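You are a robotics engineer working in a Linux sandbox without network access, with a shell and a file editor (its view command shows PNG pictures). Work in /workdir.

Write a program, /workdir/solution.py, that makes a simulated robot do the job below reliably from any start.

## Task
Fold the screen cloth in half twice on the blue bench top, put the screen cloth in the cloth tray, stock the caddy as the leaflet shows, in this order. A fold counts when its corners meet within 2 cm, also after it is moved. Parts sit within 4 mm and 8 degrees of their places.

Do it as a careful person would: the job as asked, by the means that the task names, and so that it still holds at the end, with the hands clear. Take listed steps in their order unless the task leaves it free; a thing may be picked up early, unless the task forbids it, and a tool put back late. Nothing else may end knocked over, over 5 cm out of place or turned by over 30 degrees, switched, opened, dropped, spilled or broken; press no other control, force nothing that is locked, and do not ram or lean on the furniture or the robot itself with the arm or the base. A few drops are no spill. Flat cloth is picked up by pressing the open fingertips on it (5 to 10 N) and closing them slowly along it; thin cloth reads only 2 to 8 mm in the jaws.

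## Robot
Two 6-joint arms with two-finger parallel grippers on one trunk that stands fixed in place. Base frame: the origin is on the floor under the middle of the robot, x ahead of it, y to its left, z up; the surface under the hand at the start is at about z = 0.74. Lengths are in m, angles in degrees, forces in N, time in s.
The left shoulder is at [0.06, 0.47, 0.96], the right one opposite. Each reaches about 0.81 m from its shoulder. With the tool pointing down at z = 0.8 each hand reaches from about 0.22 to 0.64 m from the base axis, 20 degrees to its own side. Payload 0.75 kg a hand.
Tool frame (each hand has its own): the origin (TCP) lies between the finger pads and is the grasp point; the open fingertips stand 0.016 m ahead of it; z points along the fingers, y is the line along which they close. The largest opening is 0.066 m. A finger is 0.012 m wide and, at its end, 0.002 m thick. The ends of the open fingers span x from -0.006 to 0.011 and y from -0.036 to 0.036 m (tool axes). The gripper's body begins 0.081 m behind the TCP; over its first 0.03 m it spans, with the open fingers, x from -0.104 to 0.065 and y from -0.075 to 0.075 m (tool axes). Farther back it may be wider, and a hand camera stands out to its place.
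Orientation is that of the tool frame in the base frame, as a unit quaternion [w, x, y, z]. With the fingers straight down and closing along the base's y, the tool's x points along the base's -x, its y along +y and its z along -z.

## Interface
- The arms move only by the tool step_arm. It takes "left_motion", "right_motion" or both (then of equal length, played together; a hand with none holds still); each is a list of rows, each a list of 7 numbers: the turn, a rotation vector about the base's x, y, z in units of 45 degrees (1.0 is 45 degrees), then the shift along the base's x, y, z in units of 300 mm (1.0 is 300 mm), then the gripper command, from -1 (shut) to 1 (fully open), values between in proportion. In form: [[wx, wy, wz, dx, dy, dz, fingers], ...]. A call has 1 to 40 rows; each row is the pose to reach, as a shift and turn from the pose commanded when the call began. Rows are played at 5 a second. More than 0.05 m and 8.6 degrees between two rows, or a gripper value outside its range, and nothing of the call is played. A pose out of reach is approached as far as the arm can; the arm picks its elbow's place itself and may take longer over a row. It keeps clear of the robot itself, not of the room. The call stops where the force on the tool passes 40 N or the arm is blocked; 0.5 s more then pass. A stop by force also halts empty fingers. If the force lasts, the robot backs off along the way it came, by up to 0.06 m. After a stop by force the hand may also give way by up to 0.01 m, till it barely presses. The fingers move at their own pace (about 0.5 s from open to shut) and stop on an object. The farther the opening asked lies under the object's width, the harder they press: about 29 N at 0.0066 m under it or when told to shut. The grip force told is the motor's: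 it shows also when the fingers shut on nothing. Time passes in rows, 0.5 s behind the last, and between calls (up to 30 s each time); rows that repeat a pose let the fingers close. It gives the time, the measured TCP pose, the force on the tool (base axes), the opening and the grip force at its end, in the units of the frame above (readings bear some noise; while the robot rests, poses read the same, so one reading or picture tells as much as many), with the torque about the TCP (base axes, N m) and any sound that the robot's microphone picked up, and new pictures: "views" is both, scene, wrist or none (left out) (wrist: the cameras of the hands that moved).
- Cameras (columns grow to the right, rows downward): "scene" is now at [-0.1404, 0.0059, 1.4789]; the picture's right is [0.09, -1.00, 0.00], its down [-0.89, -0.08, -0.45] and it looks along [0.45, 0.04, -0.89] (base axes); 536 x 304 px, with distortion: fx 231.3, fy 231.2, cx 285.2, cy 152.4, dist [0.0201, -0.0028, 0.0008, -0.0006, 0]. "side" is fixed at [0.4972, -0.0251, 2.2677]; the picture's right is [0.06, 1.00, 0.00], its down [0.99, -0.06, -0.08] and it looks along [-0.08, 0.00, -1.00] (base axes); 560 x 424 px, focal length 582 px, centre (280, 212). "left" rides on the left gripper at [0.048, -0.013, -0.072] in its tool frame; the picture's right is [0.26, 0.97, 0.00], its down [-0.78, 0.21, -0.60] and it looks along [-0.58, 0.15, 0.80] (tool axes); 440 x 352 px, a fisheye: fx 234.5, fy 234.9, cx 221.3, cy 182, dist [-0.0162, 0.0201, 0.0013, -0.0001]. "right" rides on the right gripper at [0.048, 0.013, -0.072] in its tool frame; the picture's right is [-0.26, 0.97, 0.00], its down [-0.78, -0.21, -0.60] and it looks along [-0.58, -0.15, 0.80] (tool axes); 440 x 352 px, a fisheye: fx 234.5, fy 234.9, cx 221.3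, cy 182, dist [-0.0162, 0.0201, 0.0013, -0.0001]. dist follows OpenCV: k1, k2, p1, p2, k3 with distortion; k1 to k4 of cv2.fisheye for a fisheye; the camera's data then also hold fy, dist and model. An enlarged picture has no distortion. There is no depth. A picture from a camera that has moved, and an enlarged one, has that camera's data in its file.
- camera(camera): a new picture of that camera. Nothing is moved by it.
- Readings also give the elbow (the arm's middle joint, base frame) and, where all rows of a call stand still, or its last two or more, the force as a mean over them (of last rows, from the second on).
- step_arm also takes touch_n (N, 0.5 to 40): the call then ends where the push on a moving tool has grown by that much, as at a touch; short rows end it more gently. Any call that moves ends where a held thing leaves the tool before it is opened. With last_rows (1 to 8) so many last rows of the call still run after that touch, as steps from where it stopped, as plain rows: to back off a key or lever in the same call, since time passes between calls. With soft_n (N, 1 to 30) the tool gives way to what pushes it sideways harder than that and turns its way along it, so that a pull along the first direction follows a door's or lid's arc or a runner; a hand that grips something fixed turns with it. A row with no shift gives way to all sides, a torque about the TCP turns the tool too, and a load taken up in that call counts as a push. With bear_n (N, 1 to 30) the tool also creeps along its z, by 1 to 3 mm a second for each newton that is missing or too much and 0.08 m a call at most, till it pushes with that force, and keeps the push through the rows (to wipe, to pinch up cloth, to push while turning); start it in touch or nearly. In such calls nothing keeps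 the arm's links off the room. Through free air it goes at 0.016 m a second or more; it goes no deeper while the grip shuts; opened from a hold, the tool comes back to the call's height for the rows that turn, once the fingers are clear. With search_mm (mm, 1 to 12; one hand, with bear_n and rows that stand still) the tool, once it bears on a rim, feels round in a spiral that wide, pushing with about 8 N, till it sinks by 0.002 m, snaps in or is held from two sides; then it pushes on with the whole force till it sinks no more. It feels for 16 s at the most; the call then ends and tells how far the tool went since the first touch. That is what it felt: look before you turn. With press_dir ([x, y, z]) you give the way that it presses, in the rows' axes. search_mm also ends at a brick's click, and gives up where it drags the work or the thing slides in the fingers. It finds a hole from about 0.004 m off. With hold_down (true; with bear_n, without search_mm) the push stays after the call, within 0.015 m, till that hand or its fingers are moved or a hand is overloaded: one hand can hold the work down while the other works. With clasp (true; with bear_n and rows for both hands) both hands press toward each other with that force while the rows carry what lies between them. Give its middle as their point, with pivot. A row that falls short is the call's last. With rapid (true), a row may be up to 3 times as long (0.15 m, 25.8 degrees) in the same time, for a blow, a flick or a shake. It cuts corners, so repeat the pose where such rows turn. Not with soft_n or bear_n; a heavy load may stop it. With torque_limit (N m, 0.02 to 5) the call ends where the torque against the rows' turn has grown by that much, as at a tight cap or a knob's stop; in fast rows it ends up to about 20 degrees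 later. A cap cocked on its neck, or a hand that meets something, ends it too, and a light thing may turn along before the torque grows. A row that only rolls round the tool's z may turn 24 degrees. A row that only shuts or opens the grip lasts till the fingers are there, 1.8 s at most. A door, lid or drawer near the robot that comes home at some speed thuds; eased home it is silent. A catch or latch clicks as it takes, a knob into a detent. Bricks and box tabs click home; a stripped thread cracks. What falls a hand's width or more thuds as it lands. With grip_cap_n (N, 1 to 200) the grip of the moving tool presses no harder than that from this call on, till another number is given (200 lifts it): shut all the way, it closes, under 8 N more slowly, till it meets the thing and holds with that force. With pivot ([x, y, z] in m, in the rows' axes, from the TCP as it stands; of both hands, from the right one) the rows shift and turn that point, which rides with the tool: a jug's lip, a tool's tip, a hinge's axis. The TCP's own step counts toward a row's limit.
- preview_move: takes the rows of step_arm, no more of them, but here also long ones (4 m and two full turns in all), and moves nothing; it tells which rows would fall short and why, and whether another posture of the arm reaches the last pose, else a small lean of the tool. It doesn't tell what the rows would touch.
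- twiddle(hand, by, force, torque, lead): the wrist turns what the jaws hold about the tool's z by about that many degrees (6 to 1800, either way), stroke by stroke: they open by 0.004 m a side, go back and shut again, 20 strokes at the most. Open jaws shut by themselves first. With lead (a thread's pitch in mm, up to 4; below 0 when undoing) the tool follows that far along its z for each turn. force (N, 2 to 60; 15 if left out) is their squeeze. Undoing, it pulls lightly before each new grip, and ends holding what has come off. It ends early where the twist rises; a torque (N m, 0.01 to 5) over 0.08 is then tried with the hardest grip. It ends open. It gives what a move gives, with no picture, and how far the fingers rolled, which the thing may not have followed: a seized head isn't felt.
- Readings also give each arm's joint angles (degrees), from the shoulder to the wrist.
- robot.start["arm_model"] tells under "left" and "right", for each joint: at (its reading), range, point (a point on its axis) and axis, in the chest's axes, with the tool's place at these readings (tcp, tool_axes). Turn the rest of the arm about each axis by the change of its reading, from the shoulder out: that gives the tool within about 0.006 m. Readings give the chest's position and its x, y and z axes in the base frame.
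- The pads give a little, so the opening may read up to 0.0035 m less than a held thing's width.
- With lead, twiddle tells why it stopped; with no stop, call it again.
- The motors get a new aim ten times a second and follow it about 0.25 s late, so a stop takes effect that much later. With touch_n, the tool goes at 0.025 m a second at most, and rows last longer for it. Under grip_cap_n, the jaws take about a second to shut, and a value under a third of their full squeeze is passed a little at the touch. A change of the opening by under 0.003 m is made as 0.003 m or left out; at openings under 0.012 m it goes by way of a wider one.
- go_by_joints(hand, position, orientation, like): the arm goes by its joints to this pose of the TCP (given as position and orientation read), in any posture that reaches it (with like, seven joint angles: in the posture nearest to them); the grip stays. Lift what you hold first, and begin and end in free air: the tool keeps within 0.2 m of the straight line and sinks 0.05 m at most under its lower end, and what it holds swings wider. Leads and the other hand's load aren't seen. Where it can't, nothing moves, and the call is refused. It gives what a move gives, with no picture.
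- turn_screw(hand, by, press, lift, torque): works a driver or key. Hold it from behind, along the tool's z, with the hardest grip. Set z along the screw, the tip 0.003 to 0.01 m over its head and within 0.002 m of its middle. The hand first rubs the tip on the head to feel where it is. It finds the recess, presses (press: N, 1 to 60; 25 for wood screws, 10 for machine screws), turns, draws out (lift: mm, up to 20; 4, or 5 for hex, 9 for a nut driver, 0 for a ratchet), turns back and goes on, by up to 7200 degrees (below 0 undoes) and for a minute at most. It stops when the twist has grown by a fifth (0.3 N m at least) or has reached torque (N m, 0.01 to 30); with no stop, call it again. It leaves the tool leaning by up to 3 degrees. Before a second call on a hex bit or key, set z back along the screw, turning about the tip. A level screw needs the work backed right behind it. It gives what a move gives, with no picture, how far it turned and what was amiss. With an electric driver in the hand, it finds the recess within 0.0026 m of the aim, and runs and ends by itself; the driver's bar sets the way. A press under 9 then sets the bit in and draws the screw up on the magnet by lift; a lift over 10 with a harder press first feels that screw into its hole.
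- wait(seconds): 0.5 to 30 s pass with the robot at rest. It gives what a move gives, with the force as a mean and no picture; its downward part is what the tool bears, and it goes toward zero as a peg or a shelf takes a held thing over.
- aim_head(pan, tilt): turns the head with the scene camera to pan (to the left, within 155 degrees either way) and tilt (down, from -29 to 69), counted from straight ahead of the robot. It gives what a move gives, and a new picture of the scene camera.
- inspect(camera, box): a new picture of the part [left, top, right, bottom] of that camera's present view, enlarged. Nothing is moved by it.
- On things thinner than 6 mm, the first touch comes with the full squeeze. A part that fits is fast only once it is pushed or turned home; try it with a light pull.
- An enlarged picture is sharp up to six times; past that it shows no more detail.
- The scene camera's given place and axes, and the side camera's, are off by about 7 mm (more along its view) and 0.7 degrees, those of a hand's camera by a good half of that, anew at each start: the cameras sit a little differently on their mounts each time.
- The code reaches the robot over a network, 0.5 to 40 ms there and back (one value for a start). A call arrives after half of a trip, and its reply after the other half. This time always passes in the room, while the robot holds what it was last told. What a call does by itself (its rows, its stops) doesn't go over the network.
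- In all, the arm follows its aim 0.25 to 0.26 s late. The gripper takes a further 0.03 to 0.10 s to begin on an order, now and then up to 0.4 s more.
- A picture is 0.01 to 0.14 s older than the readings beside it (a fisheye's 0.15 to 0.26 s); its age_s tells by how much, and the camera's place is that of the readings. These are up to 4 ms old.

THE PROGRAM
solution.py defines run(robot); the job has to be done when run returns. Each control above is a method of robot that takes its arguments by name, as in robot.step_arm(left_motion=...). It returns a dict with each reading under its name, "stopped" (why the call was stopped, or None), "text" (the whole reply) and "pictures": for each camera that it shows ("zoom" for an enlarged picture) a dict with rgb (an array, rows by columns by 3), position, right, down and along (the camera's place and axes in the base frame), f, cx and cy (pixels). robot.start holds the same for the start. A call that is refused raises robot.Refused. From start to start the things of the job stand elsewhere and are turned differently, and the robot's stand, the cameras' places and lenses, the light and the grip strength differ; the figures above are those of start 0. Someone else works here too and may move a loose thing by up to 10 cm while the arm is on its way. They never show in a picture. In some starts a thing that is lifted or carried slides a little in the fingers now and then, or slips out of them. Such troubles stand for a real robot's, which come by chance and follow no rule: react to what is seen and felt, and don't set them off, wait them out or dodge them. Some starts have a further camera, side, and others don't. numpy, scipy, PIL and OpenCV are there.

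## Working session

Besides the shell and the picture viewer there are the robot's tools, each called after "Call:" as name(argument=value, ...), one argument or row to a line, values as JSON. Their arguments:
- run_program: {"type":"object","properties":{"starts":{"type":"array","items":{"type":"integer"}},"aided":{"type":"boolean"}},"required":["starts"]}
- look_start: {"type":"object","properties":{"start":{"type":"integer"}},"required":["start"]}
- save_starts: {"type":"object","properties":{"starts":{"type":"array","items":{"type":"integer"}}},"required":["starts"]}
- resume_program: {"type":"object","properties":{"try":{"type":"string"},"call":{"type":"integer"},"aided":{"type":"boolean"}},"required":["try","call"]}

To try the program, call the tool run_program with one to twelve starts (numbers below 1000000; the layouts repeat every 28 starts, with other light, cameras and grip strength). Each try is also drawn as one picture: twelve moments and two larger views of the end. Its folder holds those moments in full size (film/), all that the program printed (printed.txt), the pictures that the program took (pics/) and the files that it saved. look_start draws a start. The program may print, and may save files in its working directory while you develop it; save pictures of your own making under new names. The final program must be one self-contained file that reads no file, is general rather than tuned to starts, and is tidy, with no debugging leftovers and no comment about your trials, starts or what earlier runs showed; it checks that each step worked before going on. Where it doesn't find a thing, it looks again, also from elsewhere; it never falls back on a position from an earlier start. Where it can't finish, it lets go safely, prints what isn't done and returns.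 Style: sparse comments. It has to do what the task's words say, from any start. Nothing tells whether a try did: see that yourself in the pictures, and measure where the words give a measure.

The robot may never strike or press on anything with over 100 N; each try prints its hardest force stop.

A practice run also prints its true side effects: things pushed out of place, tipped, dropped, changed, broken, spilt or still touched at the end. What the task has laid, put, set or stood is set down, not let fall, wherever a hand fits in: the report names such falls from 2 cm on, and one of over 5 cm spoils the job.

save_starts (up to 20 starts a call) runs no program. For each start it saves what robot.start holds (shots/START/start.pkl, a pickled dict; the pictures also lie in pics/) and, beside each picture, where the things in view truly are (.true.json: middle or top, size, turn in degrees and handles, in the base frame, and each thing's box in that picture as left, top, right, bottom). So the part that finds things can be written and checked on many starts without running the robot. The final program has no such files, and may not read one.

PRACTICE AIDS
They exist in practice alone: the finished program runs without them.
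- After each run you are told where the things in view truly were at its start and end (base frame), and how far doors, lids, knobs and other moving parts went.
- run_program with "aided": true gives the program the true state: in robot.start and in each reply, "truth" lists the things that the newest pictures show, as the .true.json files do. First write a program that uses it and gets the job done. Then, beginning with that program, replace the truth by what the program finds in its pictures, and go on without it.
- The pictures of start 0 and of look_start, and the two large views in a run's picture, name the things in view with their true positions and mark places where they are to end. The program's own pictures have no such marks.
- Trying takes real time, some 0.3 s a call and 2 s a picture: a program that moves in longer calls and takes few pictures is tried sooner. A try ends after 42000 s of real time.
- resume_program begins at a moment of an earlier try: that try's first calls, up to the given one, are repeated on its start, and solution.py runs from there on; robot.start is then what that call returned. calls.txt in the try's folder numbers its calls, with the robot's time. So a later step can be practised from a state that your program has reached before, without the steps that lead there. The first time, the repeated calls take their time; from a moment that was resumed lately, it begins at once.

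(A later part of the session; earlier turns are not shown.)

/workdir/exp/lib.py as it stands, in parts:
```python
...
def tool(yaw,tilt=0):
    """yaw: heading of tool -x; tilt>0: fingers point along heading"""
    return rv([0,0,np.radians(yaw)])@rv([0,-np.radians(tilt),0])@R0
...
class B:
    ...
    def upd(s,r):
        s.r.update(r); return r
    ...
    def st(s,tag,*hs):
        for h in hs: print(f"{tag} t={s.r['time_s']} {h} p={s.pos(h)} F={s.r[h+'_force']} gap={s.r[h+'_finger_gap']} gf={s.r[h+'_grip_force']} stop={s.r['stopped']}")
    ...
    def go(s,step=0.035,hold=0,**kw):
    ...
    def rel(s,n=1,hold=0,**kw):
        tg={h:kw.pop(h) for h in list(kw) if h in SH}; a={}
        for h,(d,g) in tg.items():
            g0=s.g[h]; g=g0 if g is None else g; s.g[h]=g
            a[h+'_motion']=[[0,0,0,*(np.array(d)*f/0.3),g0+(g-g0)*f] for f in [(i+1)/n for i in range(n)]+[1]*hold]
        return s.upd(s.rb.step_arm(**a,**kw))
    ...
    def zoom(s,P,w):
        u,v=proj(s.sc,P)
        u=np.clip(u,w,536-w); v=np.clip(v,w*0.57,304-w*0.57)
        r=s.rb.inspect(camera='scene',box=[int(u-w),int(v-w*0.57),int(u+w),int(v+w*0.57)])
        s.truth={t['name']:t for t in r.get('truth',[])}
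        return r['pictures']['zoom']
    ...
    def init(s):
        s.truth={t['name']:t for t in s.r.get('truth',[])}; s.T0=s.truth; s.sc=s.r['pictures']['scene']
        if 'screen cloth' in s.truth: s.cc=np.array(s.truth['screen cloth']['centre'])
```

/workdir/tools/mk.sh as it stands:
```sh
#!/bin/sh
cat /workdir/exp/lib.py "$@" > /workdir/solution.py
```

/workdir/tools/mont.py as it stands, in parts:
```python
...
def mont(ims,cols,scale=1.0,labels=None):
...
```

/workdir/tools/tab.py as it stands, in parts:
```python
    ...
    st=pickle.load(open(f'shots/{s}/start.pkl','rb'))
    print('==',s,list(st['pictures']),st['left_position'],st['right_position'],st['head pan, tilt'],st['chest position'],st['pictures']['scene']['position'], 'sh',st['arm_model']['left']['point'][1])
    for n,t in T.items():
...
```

View /workdir/v/a.png

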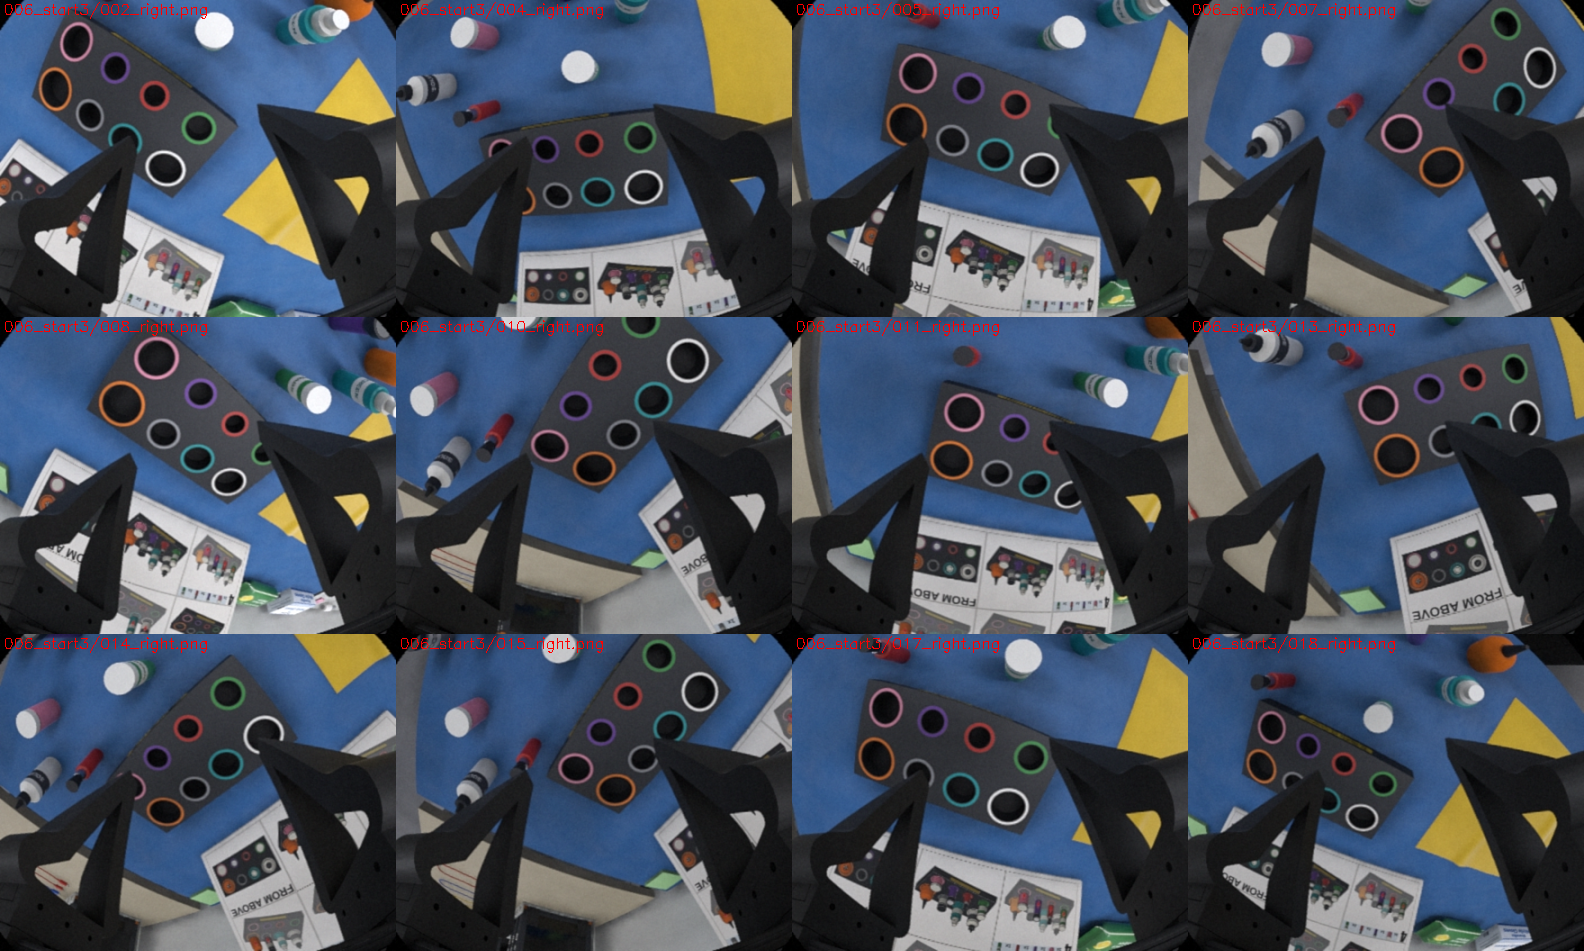

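```bash
cd /workdir; cat > tools/kin.py <<'E'
import numpy as np
from scipy.spatial.transform import Rotation as Rot
np.set_printoptions(precision=4,suppress=True,linewidth=200)
def q2R(q): return Rot.from_quat([q[1],q[2],q[3],q[0]]).as_matrix()
def rv(v): return Rot.from_rotvec(v).as_matrix()
def logR(R): return Rot.from_matrix(R).as_rotvec()
IDX=[0,1,3,4,5,6]
class Arm:
    def __init__(s,st,h):
        m=st['arm_model'][h]; c=np.array([0,0,0.96])
        s.q0=np.radians(m['at'])[IDX]; s.P=np.array(m['point'])[IDX]+c; s.A=np.array(m['axis'])[IDX]; s.A/=np.linalg.norm(s.A,axis=1)[:,None]
        s.p=np.array(m['tcp'])+c; s.R=Rot.from_matrix(np.array(m['tool_axes']).T).as_matrix()
    def fk(s,q,jac=False):
        R=np.eye(3); t=np.zeros(3); P=[];A=[]
        for j in range(6):
            a=R@s.A[j]; p=R@s.P[j]+t; P.append(p);A.append(a)
            Q=rv(a*(q[j]-s.q0[j])); R=Q@R; t=Q@(t-p)+p
        p=R@s.p+t; Rt=R@s.R
        if jac: return p,Rt,np.array([np.r_[np.cross(a,p-c),a] for a,c in zip(A,P)]).T
        return p,Rt
    def ik(s,p,R,q):
        q=q.copy()
        for _ in range(30):
            a,B,J=s.fk(q,True); e=np.r_[p-a,logR(R@B.T)]
            if np.abs(e).max()<1e-6: break
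            q+=np.clip(np.linalg.solve(J,e),-.3,.3)
        return q
E
cat > tools/an1.py <<'E'
import pickle,sys; sys.path.insert(0,'tools')
from kin import *
import cv2
rowsim=[]
for k in (3,8,13):
    D=pickle.load(open(f'runs/006_start{k}/log.pkl','rb')); A=Arm(D['start'],'right'); L=D['L']
    Q=[];QC=[];TAU=[];fe=[]
    for l in L:
        r=l['r']; q=np.radians(r['right_joint angles'])[IDX]; p,R,J=A.fk(q,True)
        fe.append(np.r_[(p-r['right_position'])*1000,np.degrees(logR(R@q2R(r['right_orientation']).T))])
        q=A.ik(np.array(r['right_position']),q2R(r['right_orientation']),q)
        Q.append(q);QC.append(A.ik(l['cp'],l['cR'],q)); TAU.append(J.T@np.r_[r['right_force'],r['right_ft_torque']])
    Q,QC,TAU=np.degrees(Q),np.degrees(QC),np.array(TAU); E=QC-Q
    print(k,'fk err',np.abs(fe).max(0))
    dq=np.diff(Q,axis=0,prepend=Q[:1])
    for j in range(6):
        m=np.arange(len(Q))<33
        up=m&(dq[:,j]>3); dn=m&(dq[:,j]<-3); c=np.polyfit(E[:,j],TAU[:,j],1)
        print(' j',j,'up %.2f+-%.2f dn %.2f+-%.2f'%(E[up,j].mean(),E[up,j].std(),E[dn,j].mean(),E[dn,j].std()),'tau/deg %.3f off %.3f res %.3f'%(*c,np.std(TAU[:,j]-np.polyval(c,E[:,j]))))
    if k==3:
        im=np.full((900,1500,3),255,np.uint8)
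        for j in range(6):
            y0=75+150*j
            cv2.line(im,(0,y0),(1500,y0),(200,200,200))
            for arr,col in((QC[:,j]-Q[32,j],(0,0,255)),(Q[:,j]-Q[32,j],(255,0,0))):
                pts=np.array([[10*(i-32),y0-arr[i]*11] for i in range(32,len(Q))],np.int32); cv2.polylines(im,[pts],False,col,1,cv2.LINE_AA)
        cv2.imwrite('v/a.png',im)
E
python3 tools/an1.py
```

```text
3 fk err [0.6752 0.7184 0.8958 0.1257 0.1784 0.1621]
 j 0 up 0.20+-0.25 dn -0.04+-0.27 tau/deg -0.961 off 0.034 res 0.274
 j 1 up 0.60+-0.11 dn -0.80+-0.90 tau/deg 0.435 off 0.561 res 1.356
 j 2 up 0.12+-0.24 dn -0.94+-0.21 tau/deg -7.504 off -3.777 res 1.714
 j 3 up -0.02+-0.47 dn -0.01+-0.50 tau/deg 0.002 off -0.020 res 0.138
 j 4 up 0.28+-0.31 dn -0.47+-0.35 tau/deg 3.615 off -0.512 res 1.792
 j 5 up 0.03+-0.29 dn 0.22+-0.40 tau/deg -0.025 off -0.003 res 0.028
8 fk err [0.5962 0.6969 0.6645 0.1444 0.1592 0.1784]
 j 0 up 0.36+-0.33 dn 0.00+-0.24 tau/deg -0.858 off 0.151 res 0.306
 j 1 up 0.74+-0.41 dn -0.84+-0.92 tau/deg 0.457 off 0.487 res 1.206
 j 2 up -0.23+-0.45 dn -1.18+-0.94 tau/deg -4.972 off -3.619 res 2.531
 j 3 up -0.38+-0.44 dn -0.42+-0.59 tau/deg -0.054 off -0.062 res 0.136
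 j 4 up 0.43+-0.66 dn -0.27+-0.60 tau/deg 2.213 off -0.694 res 1.976
 j 5 up 0.19+-0.43 dn 0.15+-0.38 tau/deg -0.038 off 0.007 res 0.030
13 fk err [0.5115 0.6271 0.7992 0.1471 0.1875 0.1427]
 j 0 up 0.27+-0.36 dn -0.04+-0.28 tau/deg -0.650 off 0.081 res 0.312
 j 1 up 0.78+-0.20 dn -0.53+-0.91 tau/deg 0.274 off 0.463 res 1.073
 j 2 up -0.20+-0.39 dn -1.07+-0.40 tau/deg -5.786 off -3.574 res 2.063
 j 3 up -0.13+-0.51 dn -0.05+-0.65 tau/deg -0.019 off -0.035 res 0.141
 j 4 up 0.38+-0.40 dn -0.30+-0.51 tau/deg 2.477 off -0.546 res 1.737
 j 5 up 0.14+-0.48 dn 0.18+-0.41 tau/deg -0.040 off 0.009 res 0.031
```

View /workdir/v/a.png

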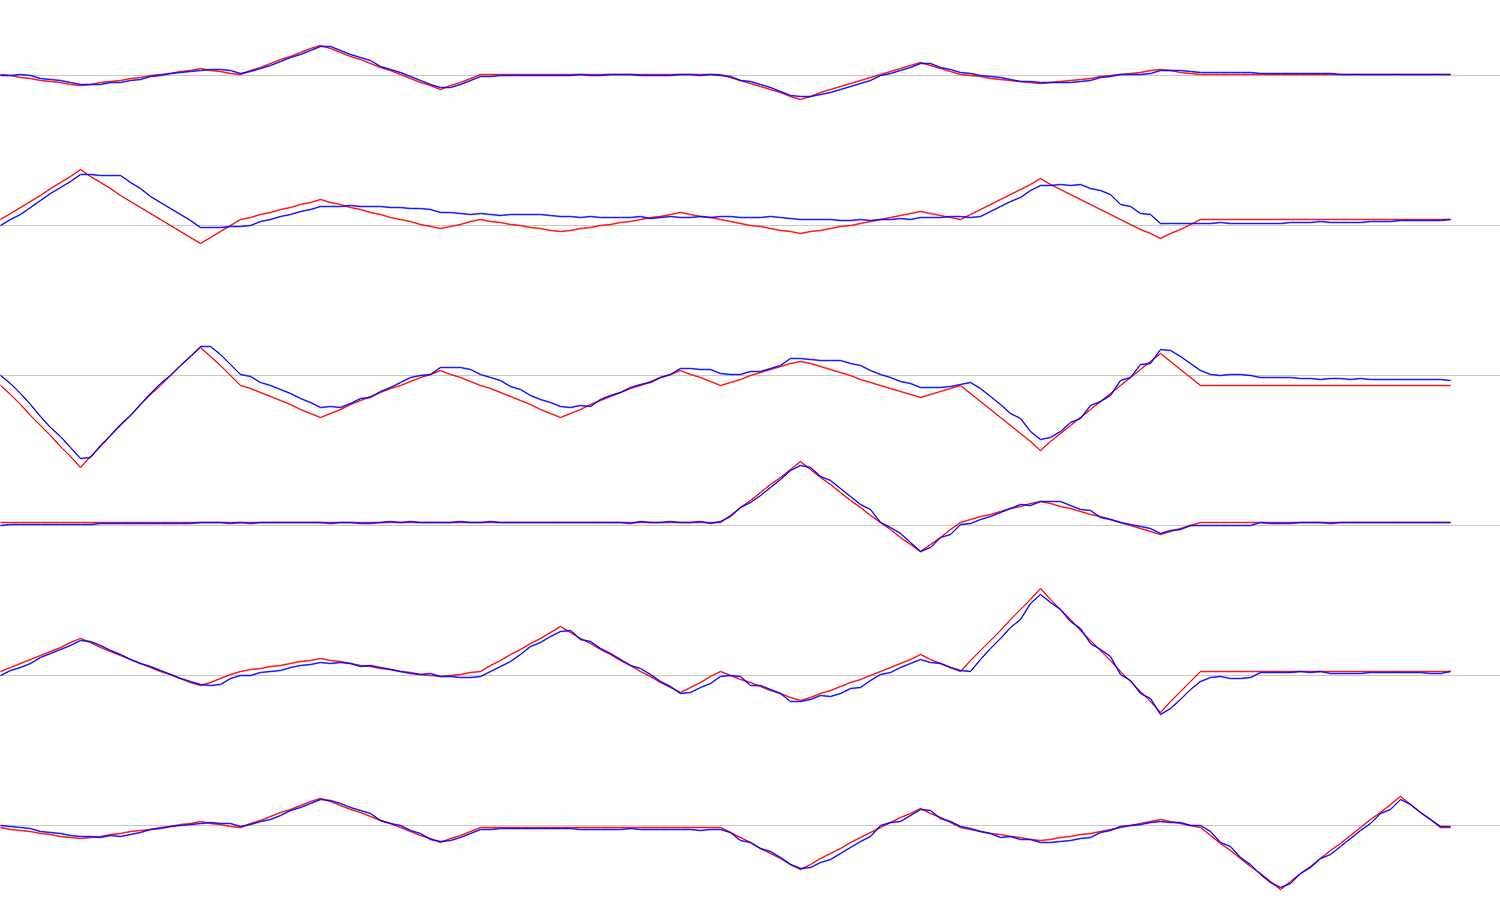

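```bash
cd /workdir; cat > tools/cam.py <<'E'
import json,cv2,numpy as np
class Cam:
    def __init__(s,p):
        s.p=np.array(p['position'],float); R=np.array([p['right'],p['down'],p['along']],float).T
        U,_,V=np.linalg.svd(R); s.R=U@V
        s.f=p['f']; s.fy=p.get('fy',p['f']); s.cx=p['cx']; s.cy=p['cy']; s.model=p.get('model'); s.dist=p.get('dist'); s.rgb=p.get('rgb')
    def pix(s,d):
        x,y,z=d[...,0],d[...,1],d[...,2]
        if s.model=='fisheye':
            r=np.hypot(x,y)+1e-12; t=np.arctan2(r,z); k=s.dist; t2=t*t
            m=t*(1+t2*(k[0]+t2*(k[1]+t2*(k[2]+t2*k[3]))))/r; a,b=x*m,y*m
        else:
            a,b=x/z,y/z
            if s.model=='radial':
                k1,k2,p1,p2,k3=s.dist; r2=a*a+b*b; m=1+r2*(k1+r2*(k2+r2*k3))
                a,b=a*m+2*p1*a*b+p2*(r2+2*a*a),b*m+p1*(r2+2*b*b)+2*p2*a*b
        return np.stack([s.cx+s.f*a,s.cy+s.fy*b],-1)
    def proj(s,P): return s.pix((np.asarray(P)-s.p)@s.R)
def load(f):
    p=json.load(open(f[:-4]+'.json')); p['rgb']=cv2.imread(f)[...,::-1].copy(); return Cam(p)
def samp(im,uv):
    uv=np.asarray(uv,np.float32); sh=uv.shape[:-1]; uv=uv.reshape(-1,sh[-1],2)
    o=cv2.remap(im,uv[...,0].copy(),uv[...,1].copy(),cv2.INTER_LINEAR,borderMode=cv2.BORDER_CONSTANT)
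    return o.reshape(sh+im.shape[2:])
E
cat > tools/an2.py <<'E'
import sys; sys.path.insert(0,'tools')
from cam import *
c=load('runs/003_start2/pics/005_zoom.png')
res=0.0002
a,b=np.meshgrid(np.arange(-0.14,0.14,res),np.arange(-0.085,0.085,res))
P=np.stack([0.577-b,-0.279-a,0*a+0.768],-1)
im=samp(c.rgb.astype(np.float32),c.proj(P))
cv2.imwrite('v/a.png',(255*(im[...,::-1]/255)**0.6).astype(np.uint8))
E
python3 tools/an2.py
```

```text
(no output)
```

View /workdir/v/a.png

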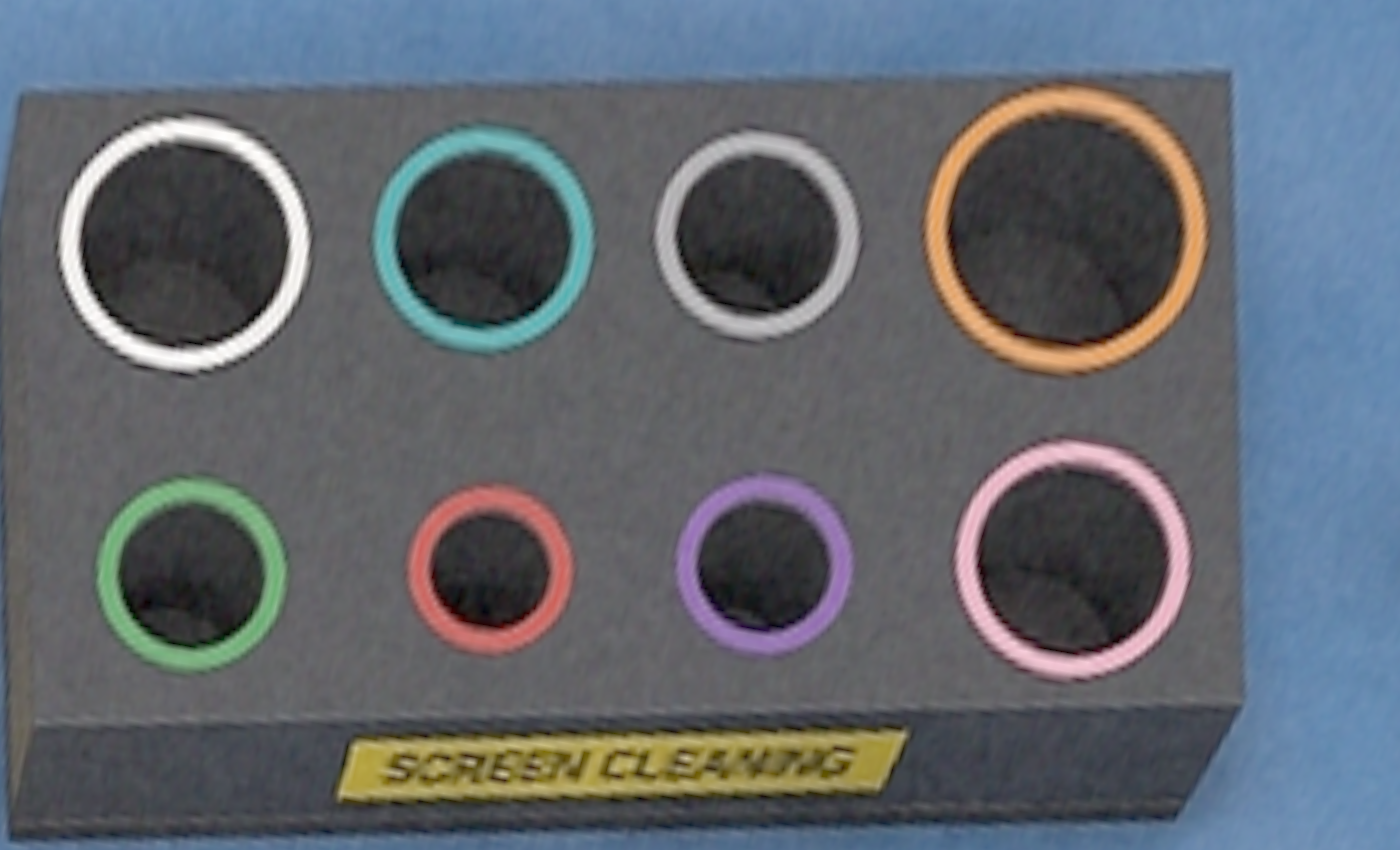

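```bash
cd /workdir; cat > tools/an3.py <<'E'
import pickle,sys; sys.path.insert(0,'tools')
from kin import *
from cam import *
from scipy.optimize import least_squares
from scipy.ndimage import gaussian_filter1d
RC=np.array([[-88,31],[-29,31],[25.5,31],[86.5,31],[-88,-34.5],[-29,-34.5],[25.5,-34.5],[86.5,-34.5]])/1000
RR=np.array([41,35,32,47,29,24,26,38])/2000+0.00225
ANG=np.linspace(0,2*np.pi,32,endpoint=False); DIR=np.c_[np.cos(ANG),np.sin(ANG)]
def lift(uv,R,t): return uv@R[:,:2].T+t
def coarse(c,V,R,t):
    best=None; res=0.0015
    a,b=np.meshgrid(np.arange(-0.18,0.18,res),np.arange(-0.12,0.12,res)); G=np.stack([a,b],-1)
    for yaw in np.radians(np.arange(-8,9,2)):
      for sc in (0.94,1,1.06):
        R2=R@rv([0,0,yaw]); im=samp(V,c.proj(lift(G*sc,R2,t)))
        im=np.tanh((im-cv2.GaussianBlur(im,(0,0),3))/20)
        T=np.zeros((84,160),np.float32)
        for (u,v),r in zip(RC,RR): cv2.circle(T,(int((u/res+80)*16),int((v/res+42)*16)),int(r/res*16),1,3,cv2.LINE_AA,4)
        T-=cv2.GaussianBlur(T,(0,0),3)
        M=cv2.matchTemplate(im,T,cv2.TM_CCORR); j,i=np.unravel_index(M.argmax(),M.shape)
        if best is None or M.max()>best[0]:
            t2=lift(G[j+42,i+80]*sc,R2,t); best=(M.max(),R2,c.p+(t2-c.p)/sc)
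    return best[1:]
def fit(c,R,t):
    V=c.rgb.max(2).astype(np.float32)
    R,t=coarse(c,V,R,t)
    for w in (0.005,0.004,0.002,0.0015):
        o=np.arange(-0.010,0.01001,0.00025)
        uv=RC[:,None,None]+DIR[None,:,None]*(RR[:,None,None]+o)[...,None]
        pr=samp(V,c.proj(lift(uv,R,t))); g=gaussian_filter1d(pr,2,axis=-1,order=1)
        S=np.minimum(np.roll(g,9,-1),-np.roll(g,-9,-1)); S2=np.roll(g,9,-1)-np.roll(g,-9,-1); S2[...,np.abs(o)>w]=-1e9
        k=S2.argmax(-1); ok=(np.take_along_axis(S,k[...,None],-1)[...,0]>1.0)&(np.abs(o[k])<w-1e-4)
        ri,ai=np.nonzero(ok); P=lift(RC[ri]+DIR[ai]*(RR[ri]+o[k[ok]])[:,None],R,t); D=(P-c.p); D/=np.linalg.norm(D,axis=1)[:,None]
        def res(x,R=R,t=t):
            R2=rv(x[:3])@R; t2=t+x[3:]; n=R2[:,2]
            X=c.p+D*(((t2-c.p)@n)/(D@n))[:,None]; return (np.linalg.norm((X-t2)@R2[:,:2]-RC[ri],axis=1)-RR[ri])*1000
        s=least_squares(res,np.zeros(6),loss='cauchy',f_scale=0.4); R=rv(s.x[:3])@R; t=t+s.x[3:]
    return R,t,ri,D,s.fun
if __name__=='__main__':
  ALL=[]
  for k in (3,8,13):
    Dd=pickle.load(open(f'runs/006_start{k}/log.pkl','rb')); A=Arm(Dd['start'],'right'); K=Dd['truth']['cleaning caddy']
    Rk=rv([0,0,np.radians(K['yaw'])]); tk=np.array(K['centre'])+[0,0,0.0148]
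    for l in Dd['L'][:22]:
        r=l['r']; c=Cam(r['pictures']['right']); R,t,ri,D,f=fit(c,Rk,tk)
        Q=Rk@R.T; tr=lambda X:Q@(X-t)+tk
        p=np.array(r['right_position']); q=np.array(r['right_joint angles'])[IDX]
        inl=np.abs(f)<0.6
        ALL.append(dict(k=k,q=q,Q=Q,p=p,pt=tr(p),R=q2R(r['right_orientation']),n=inl.sum(),obs=(c.p,D[inl],ri[inl],R,t),F=r['right_force'],cp=l['cp'],cR=l['cR']))
        if k==3: print(inl.sum(),'%.2f'%f[inl].std(),'rot',np.degrees(logR(Q)).round(1),'tcp',((tr(p)-p)*1000).round(1),'q',q.round(0))
  pickle.dump(ALL,open('v/all3.pkl','wb'))
E
python3 tools/an3.py
```

```text
246 0.17 rot [-0.6 -1.1 -1.5] tcp [-3.2  1.8  6.8] q [ 28.  34.  72.  -3.  83. -25.]
216 0.20 rot [-0.9 -1.2 -1.5] tcp [-0.6  2.1  5.4] q [24. 34. 70.  4. 91. 17.]
228 0.19 rot [-0.8 -1.2 -1.6] tcp [-2.1  2.3  6.2] q [ 19.  34.  69.  -2.  86. -15.]
215 0.20 rot [-0.9 -0.7 -1.5] tcp [2.  0.2 6.1] q [ 9. 24. 87.  7. 78. 42.]
242 0.21 rot [-0.7 -0.7 -1.6] tcp [-3.1  0.2  7. ] q [ 12.  24.  85.   4.  70. -47.]
242 0.18 rot [ 0.  -1.4 -1.4] tcp [-0.1  2.1  6.7] q [20. 26. 83. -4. 70. 62.]
195 0.20 rot [-0.8 -1.3 -1.6] tcp [-2.7  1.3  5.8] q [ 11.  22.  87.  -0.  75. -22.]
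219 0.20 rot [-1.3 -0.8 -1.6] tcp [0.8 1.7 6.3] q [ 7. 37. 61.  3. 95. 12.]
231 0.19 rot [ 0.1 -1.3 -1.3] tcp [-0.9  1.8  7. ] q [25. 29. 76. -2. 76. 54.]
245 0.19 rot [-0.2 -1.3 -1.4] tcp [0.5 1.6 6.7] q [20. 22. 85. -2. 74. 62.]
246 0.19 rot [-0.8 -1.1 -1.8] tcp [-1.9  2.6  6.5] q [ 24.  37.  65.  -2.  89. -12.]
227 0.21 rot [-0.4 -1.1 -1.5] tcp [-3.5  1.6  7. ] q [ 29.  21.  85.  -1.  81. -16.]
183 0.20 rot [-0.6 -1.1 -1.5] tcp [-2.5  0.8  5.9] q [  9.  13.  99.   1.  68. -18.]
224 0.21 rot [-0.5 -0.9 -1.5] tcp [-3.1  0.7  6.3] q [ 13.  13. 100.   2.  66. -25.]
213 0.21 rot [-0.3 -1.2 -1.5] tcp [-1.2  1.3  6.3] q [19. 14. 93.  1. 76. 28.]
235 0.23 rot [-0.2 -0.9 -1.5] tcp [-3.7  0.7  6.5] q [ 24.  12.  97.   1.  70. -15.]
236 0.19 rot [-0.4 -1.5 -1.5] tcp [-0.7  1.8  6.7] q [14. 20. 84. -2. 74. 48.]
226 0.19 rot [-0.3 -1.1 -1.3] tcp [-0.5  1.   6. ] q [25. 21. 91.  5. 74. 39.]
197 0.18 rot [-0.7 -0.9 -1.6] tcp [ 1.3 -1.   6.3] q [ 8. 25. 83.  8. 76. 65.]
221 0.20 rot [-0.6 -1.1 -1.5] tcp [-0.1  1.4  6.4] q [11. 18. 92.  1. 72. 25.]
232 0.19 rot [-0.1 -1.3 -1.5] tcp [-3.3  0.6  6.8] q [16. 21. 82.  0. 76.  1.]
241 0.19 rot [-0.7 -1.2 -1.4] tcp [-2.8  1.6  6.6] q [ 23.  25.  85.  -5.  78. -35.]
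```

```bash
cd /workdir; cat > tools/an4.py <<'E'
import pickle,sys; sys.path.insert(0,'tools')
from kin import *
from scipy.optimize import least_squares
import an3
ALL=pickle.load(open('v/all3.pkl','rb'))
# ring geometry
RC,RR=an3.RC.copy(),an3.RR.copy()
def res1(x,o,RC,RR):
    p,D,ri,R,t=o; R2=rv(x[:3])@R; t2=t+x[3:]; n=R2[:,2]
    X=p+D*(((t2-p)@n)/(D@n))[:,None]; d=(X-t2)@R2[:,:2]-RC[ri]; r=np.linalg.norm(d,axis=1); return (r-RR[ri])*1000,d/r[:,None]
for it in range(4):
    E=[];N=[];I=[]
    for a in ALL:
        s=least_squares(lambda x:res1(x,a['obs'],RC,RR)[0],np.zeros(6)); e,n=res1(s.x,a['obs'],RC,RR); E+=list(e);N+=list(n);I+=list(a['obs'][2])
    E,N,I=map(np.array,(E,N,I))
    for i in range(8):
        m=I==i; x=np.linalg.lstsq(np.c_[N[m],np.ones(m.sum())],E[m],rcond=None)[0]/1000; RC[i]+=x[:2]; RR[i]+=x[2]
print(np.c_[RC,RR].T*1000,E.std())
for k in (3,8,13):
    Dd=pickle.load(open(f'runs/006_start{k}/log.pkl','rb')); A=Arm(Dd['start'],'right')
    S=[a for a in ALL if a['k']==k and a['n']>120]
    Y=np.array([np.r_[(a['pt']-a['p'])*1000,np.degrees(logR(a['Q']))] for a in S]); print(k,len(S),'mean',Y.mean(0).round(1),'sd',Y.std(0).round(2))
    W=np.array([1,1,1,3,3,3])
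    def des(a,mode):
        p,R,J=A.fk(np.radians(a['q']),True); J=J*np.array([1000]*3+[57.3]*3)[:,None]/57.3
        M=np.zeros((6,6)); M[:3,:3]=R; M[3:,3:]=R
        G=np.eye(6); r=a['p']-[0.52,-0.25,0.77]; G[:3,3:]=np.array([np.cross(e,r)*17.45 for e in np.eye(3)]).T
        cols={'base':[G,M],'joint':[J,M,G[:,[0,1,2,5]]*0.2],'all':[G,M,J]}[mode]
        return np.hstack(cols)
    for mode in('base','joint','all'):
        X=np.vstack([des(a,mode)*W[:,None] for a in S]); y=(Y*W).ravel()
        x=np.linalg.solve(X.T@X+0.02*np.eye(X.shape[1]),X.T@y); r=(y-X@x).reshape(-1,6)/W
        print('  ',mode,'res',r.std(0).round(2),'x',x.round(1))
E
python3 tools/an4.py
```

```text
[[-88.2331 -28.8895  25.4052  86.6866 -88.103  -28.8553  25.3837  86.6003]
 [ 31.0144  30.9443  30.9392  30.9522 -34.4692 -34.4621 -34.5079 -34.4337]
 [ 22.6808  19.5995  18.0827  25.6544  16.5378  14.0366  15.3135  21.0961]] 0.14670109108814147
3 22 mean [-1.4  1.3  6.4 -0.5 -1.1 -1.5] sd [1.67 0.81 0.4  0.32 0.21 0.1 ]
   base res [0.3  0.38 0.75 0.22 0.16 0.1 ] x [ 0.3 -1.5 -1.  -0.4 -1.1  0.5 -0.1  2.5 -7.7 -0.1  0.   2.1]
   joint res [0.44 0.35 0.33 0.1  0.15 0.09] x [  0.4  -0.7   0.8  -0.9  -1.1   1.2   0.    2.6  -5.6  -0.2   0.2   1.2 -10.5  -5.2  -1.8   1.2]
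   all res [0.34 0.29 0.31 0.09 0.14 0.08] x [-3.9 -2.  -4.5 -0.1  0.1  0.3  0.   2.6 -6.6 -0.2  0.2  1.2  0.4 -0.7  0.2 -0.8 -0.7  1.2]
8 22 mean [-2.  -4.7  1.6  2.3  3.9 -1.3] sd [0.66 1.86 1.61 0.3  0.28 0.5 ]
   base res [1.39 1.77 2.75 0.36 0.35 0.51] x [-9.   0.4  4.   2.1  3.5 -0.8  2.1  0.6  2.8 -0.2  0.3  0.5]
   joint res [0.4  0.47 0.64 0.14 0.14 0.06] x [-2.   0.1 -0.7  4.1  3.2 -0.3  0.8  0.3  1.9  0.3 -0.2 -0.3 21.6  9.9 -3.1  3.2]
   all res [0.34 0.45 0.33 0.11 0.13 0.08] x [ 5.   2.1 -6.2  0.2  0.4  0.5  1.   0.3  2.1  0.3 -0.2 -0.2 -1.8 -0.7 -0.6  3.7  3.6 -0.2]
13 22 mean [-3.2  1.7  7.6 -0.  -0.5  0.7] sd [1.   0.63 0.39 0.15 0.14 0.06]
   base res [0.29 0.31 0.37 0.13 0.12 0.06] x [-1.6  3.4  1.   0.1 -0.4  0.7  0.2 -0.3 -7.4  0.1 -0.1 -0. ]
   joint res [0.37 0.34 0.39 0.1  0.12 0.07] x [ 0.5 -0.3  0.2 -0.2 -0.3  0.1  0.3 -0.3 -6.4  0.2 -0.1  0.1 -4.  -2.  -1.9  1.2]
   all res [0.3  0.3  0.36 0.1  0.12 0.06] x [-1.9 -0.9 -4.2 -0.3  0.   0.3  0.2 -0.3 -6.9  0.2 -0.1 -0.   0.4 -0.6 -0.1 -0.   0.1 -0. ]
```

```bash
cd /workdir
cat > exp/e4.py <<'E'
def run(robot):
    b=B(robot); b.init(); L=[]
    keep=lambda r:{k:v for k,v in r.items() if k not in('text','truth')}
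    b.go(left=([0.35,0.45,1.05],),right=([0.3,-0.65,1.05],))
    r=b.upd(robot.aim_head(pan=-5,tilt=50)); b.sc=r['pictures']['scene']
    for n,t in b.T0.items():
        if t.get('foot_top_z') and n not in('leaflet','cleaning caddy'):
            L.append((n,b.zoom(t['centre'],38),t))
    L.append(('tray',b.zoom(b.T0['cloth tray inside']['top'],60),b.T0['cloth tray inside']))
    P=np.array([0.33,-0.02,1.0]); v=P+[0,0.08,0]-b.sc['position']; v/=np.linalg.norm(v); z=np.cross(v,[0,0,1]); z/=np.linalg.norm(z)
    Rb=np.array([-v,np.cross(z,-v),z]).T
    for i,(roll,g) in enumerate([(180,1),(135,1),(90,1),(45,1),(0,1),(0,0),(180,0)]):
        R=Rb@rv([0,0,np.radians(roll)]); q=Rot.from_matrix(R).as_quat()
        try: b.upd(robot.go_by_joints(hand='left',position=list(P),orientation=[q[3],*q[:3]]))
        except robot.Refused as e: print(roll,e); continue
        b.rel(left=([0,0,0],g),n=2,hold=3)
        L.append((f'g{roll}_{g}',b.zoom(P-z*0.08,85),keep(b.r)))
        L.append((f'f{roll}_{g}',b.zoom(P-z*0.03,50),keep(b.r)))
    b.go(left=([0.40,0.1,0.95],tool(-45),1),right=([0.4,-0.35,1.0],tool(20),1))
    for g in(1,0.3,-0.4,-1):
        r=b.rel(left=([0,0,0],g),right=([0,0,0],g),n=1,hold=3,views='wrist'); L.append((f'w{g}',None,keep(r)))
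    pickle.dump(L,open('log.pkl','wb'))
E
tools/mk.sh exp/e4.py
```

```text
(no output)
```

Call:
run_program(
  starts=[2],
  aided=true,
)

```text
start 2: the program ran to its end; ended at 37 s after 45 calls; force stops 0; side effects: none; picture: runs/007_start2/film.png
truly, at the start (base frame, m): screen cloth middle [0.481, -0.008, 0.741], its own corners [[0.313, 0.12, 0.741], [0.352, -0.175, 0.741], [0.647, -0.131, 0.742], [0.608, 0.154, 0.741]], 100% lying open; blue bench top top [0.585, -0.025, 0.74], turned -90.0 degrees; cloth tray inside top [0.435, 0.31, 0.744], turned -90.0 degrees; cleaning caddy middle [0.577, -0.279, 0.754], turned -90.0 degrees; solvent bottle middle [0.414, -0.362, 0.793], turned -158.0 degrees; screen spray middle [0.302, -0.28, 0.794], turned 130.0 degrees; finger cot tube middle [0.563, -0.492, 0.775], turned -1.0 degrees; air blower middle [0.291, -0.413, 0.794], turned 99.0 degrees; swab tube middle [0.467, -0.485, 0.783], turned -121.0 degrees; lens brush middle [0.428, -0.276, 0.78], turned -69.0 degrees; inspection torch middle [0.362, -0.579, 0.782], turned 43.0 degrees; sticker tub middle [0.374, -0.207, 0.769], turned -63.0 degrees; cloth tray middle [0.435, 0.31, 0.752], turned -90.0 degrees; leaflet middle [0.816, -0.284, 0.873], turned -89.0 degrees
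truly, at the end (base frame, m): screen cloth middle [0.481, -0.008, 0.741], its own corners [[0.313, 0.12, 0.741], [0.352, -0.175, 0.741], [0.647, -0.131, 0.742], [0.608, 0.154, 0.741]], 100% lying open; blue bench top top [0.585, -0.025, 0.74], turned -90.0 degrees; cloth tray inside top [0.435, 0.31, 0.744], turned -90.0 degrees; cleaning caddy middle [0.577, -0.279, 0.754], turned -90.0 degrees; solvent bottle middle [0.414, -0.362, 0.793], turned -158.0 degrees; screen spray middle [0.302, -0.28, 0.794], turned 130.0 degrees; finger cot tube middle [0.563, -0.492, 0.775], turned -1.0 degrees; air blower middle [0.291, -0.413, 0.794], turned 99.0 degrees; swab tube middle [0.467, -0.485, 0.783], turned -121.0 degrees; lens brush middle [0.428, -0.276, 0.78], turned -69.0 degrees; inspection torch middle [0.362, -0.579, 0.782], turned 43.0 degrees; sticker tub middle [0.374, -0.207, 0.769], turned -63.0 degrees; cloth tray middle [0.435, 0.31, 0.752], turned -90.0 degrees
```

```bash
cd /workdir; cat > tools/an5.py <<'E'
import pickle,sys; sys.path.insert(0,'tools')
from kin import *; from cam import *; from mont import mont
L=pickle.load(open('runs/007_start2/log.pkl','rb')); ims=[]
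for n,p,r in L:
    if n in('g180_1','g90_1','g0_1','g0_0'):
        c=Cam(p); P=np.array(r['left_position']); R=q2R(r['left_orientation']); ax=0 if '90' in n else 1
        a,b=np.meshgrid(np.arange(-0.24,0.04,0.00033),np.arange(-0.14,0.14,0.00033)); X=np.zeros(a.shape+(3,)); X[...,2]=a; X[...,ax]=b
        im=samp(c.rgb,c.proj(X@R.T+P))[...,::-1]; im=(255*(im/255)**0.6).astype(np.uint8)
        for k in range(-24,4,2):
            x=int((k/100+0.24)/0.00033); cv2.line(im,(x,0),(x,900),(0,0,255) if k==0 else (0,160,0),1); cv2.putText(im,str(k),(x+2,30),0,0.45,(255,255,255))
        for k in range(-14,14,2):
            y=int((k/100+0.14)/0.00033); cv2.line(im,(0,y),(900,y),(0,0,255) if k==0 else (0,160,0),1); cv2.putText(im,'xy'[ax]+str(k),(2,y-2),0,0.45,(255,255,255))
        ims.append(im)
cv2.imwrite('v/a.png',mont(ims,2))
E
python3 tools/an5.py
```

```text
(no output)
```

View /workdir/v/a.png

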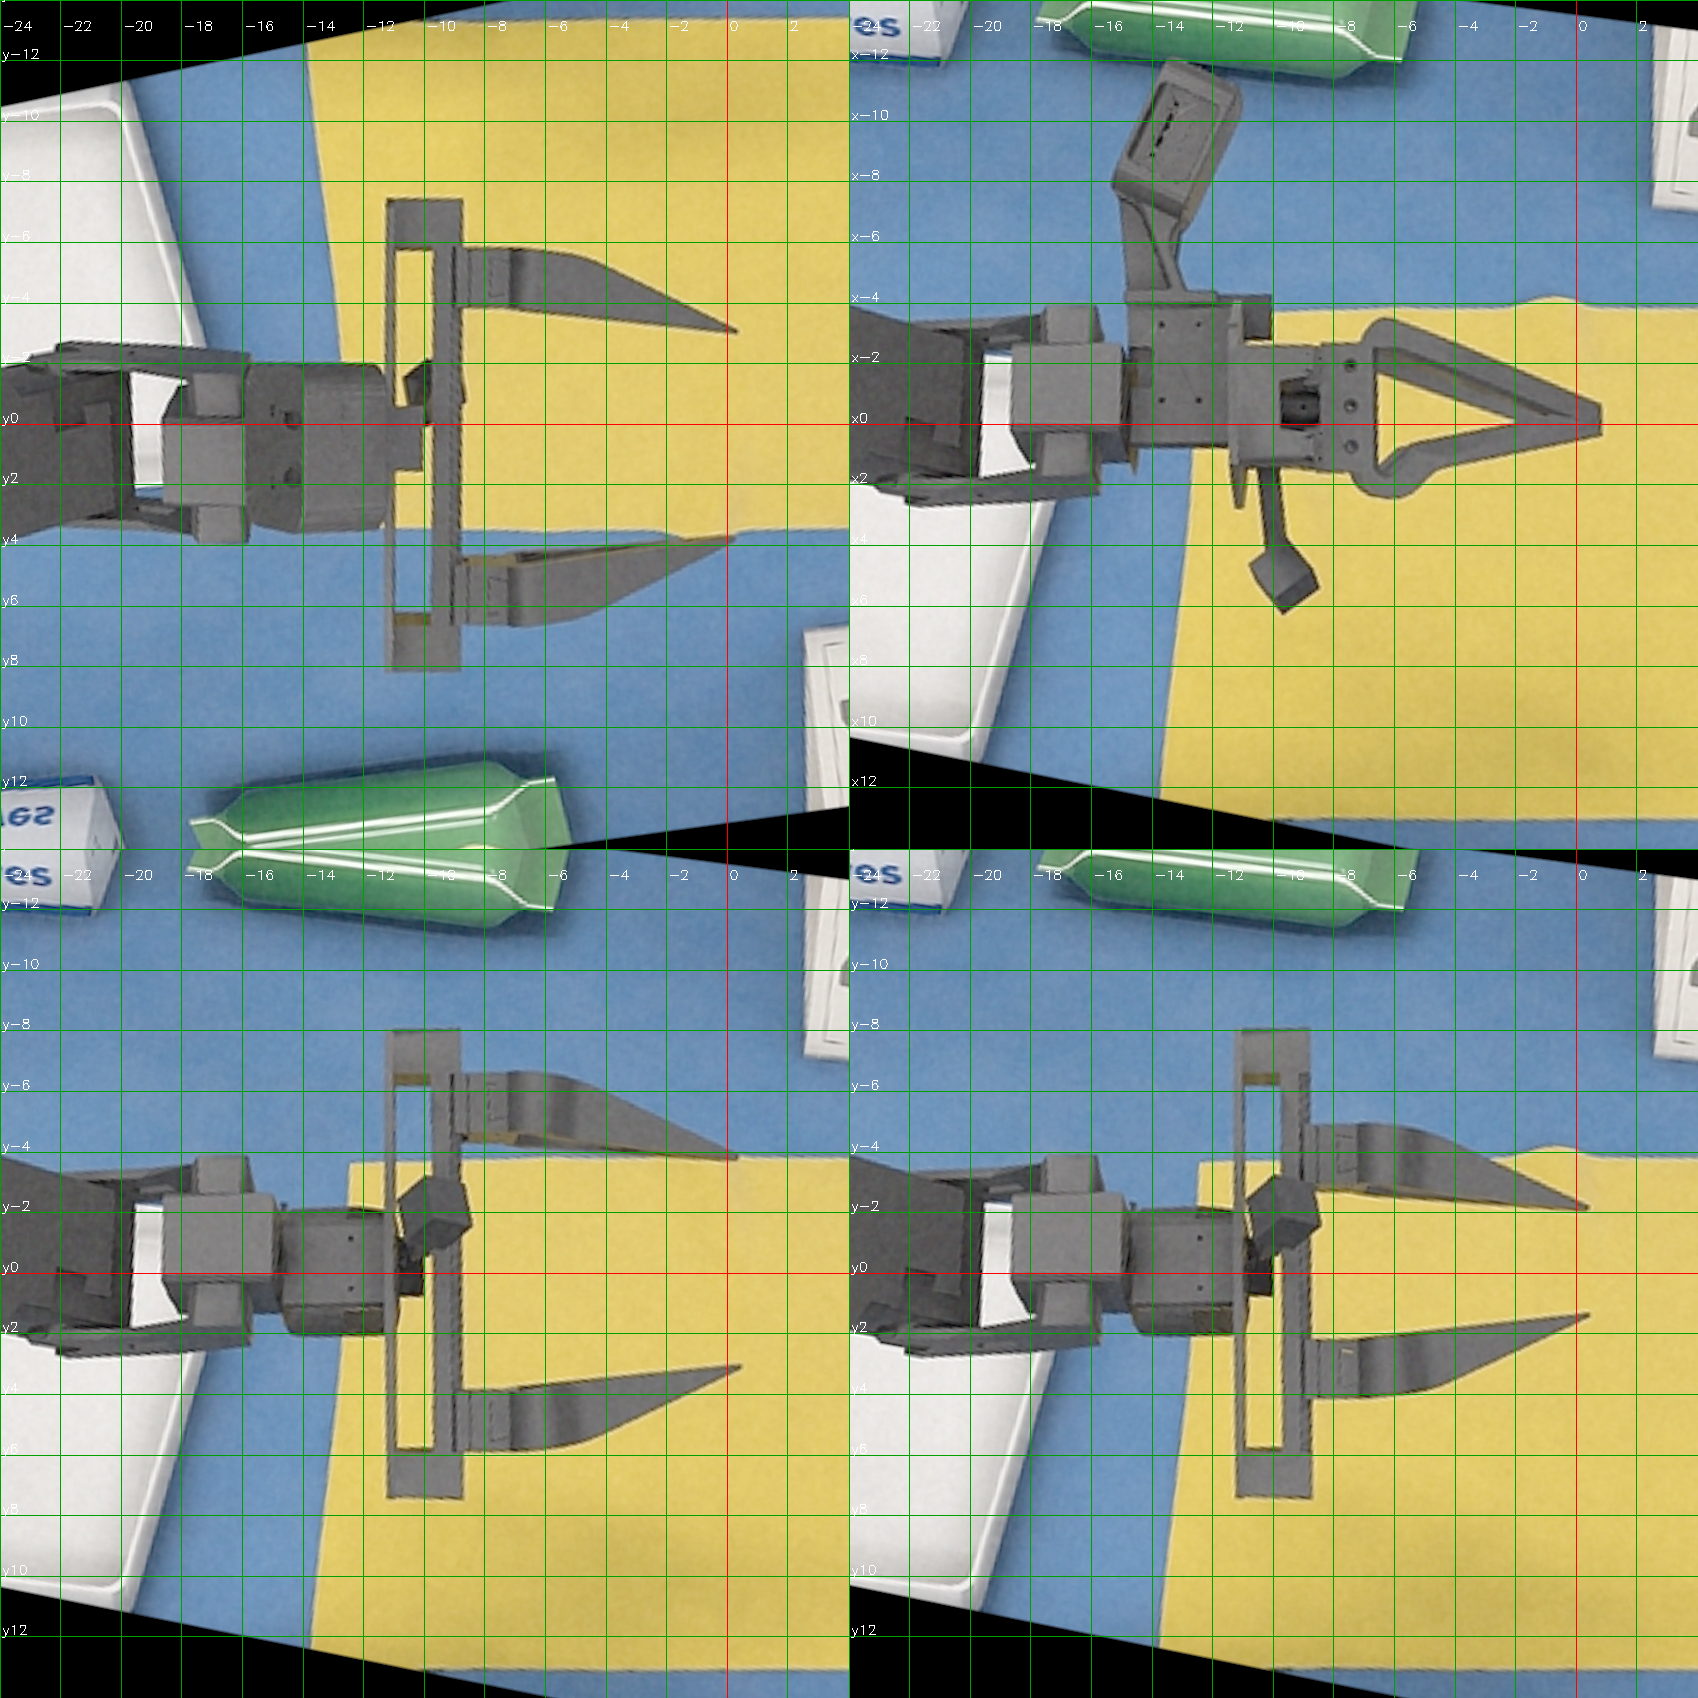

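```bash
cd /workdir
cat > tools/an6.py <<'E'
import pickle,sys; sys.path.insert(0,'tools')
from kin import *; from cam import *; from mont import mont
L=pickle.load(open('runs/007_start2/log.pkl','rb')); ims=[]
for n,p,t in L[:8]:
    c=Cam(p); P=np.array(t['centre']); P[2]=0.74; d=P-c.p; d[2]=0; d/=np.linalg.norm(d); s=np.cross(d,[0,0,1])
    res=0.00025
    a,b=np.meshgrid(np.arange(-0.045,0.045,res),np.arange(0.135,-0.045,-res))
    im=samp(c.rgb,c.proj(P+a[...,None]*s+b[...,None]*[0,0,1]))[...,::-1].copy()
    for k in range(-4,14):
        y=int((0.135-k/100)/res); cv2.line(im,(0,y),(40,y),(0,255,255)); cv2.line(im,(320,y),(360,y),(0,255,255)); cv2.putText(im,str(k),(2,y-2),0,0.4,(255,255,255))
    v=P+[0,0,0.05]-c.p; print(n,t['size'],'tan el %.2f'%(-v[2]/np.hypot(v[0],v[1])))
    ims.append(im)
cv2.imwrite('v/a.png',mont(ims,4))
E
python3 tools/an6.py
```

```text
solvent bottle [0.038, 0.038, 0.106] tan el 1.09
screen spray [0.032, 0.032, 0.108] tan el 1.39
finger cot tube [0.03, 0.03, 0.07] tan el 0.84
air blower [0.044, 0.044, 0.108] tan el 1.21
swab tube [0.027, 0.027, 0.086] tan el 0.93
lens brush [0.021, 0.021, 0.08] tan el 1.15
inspection torch [0.028, 0.028, 0.084] tan el 0.94
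sticker tub [0.036, 0.036, 0.058] tan el 1.31
```

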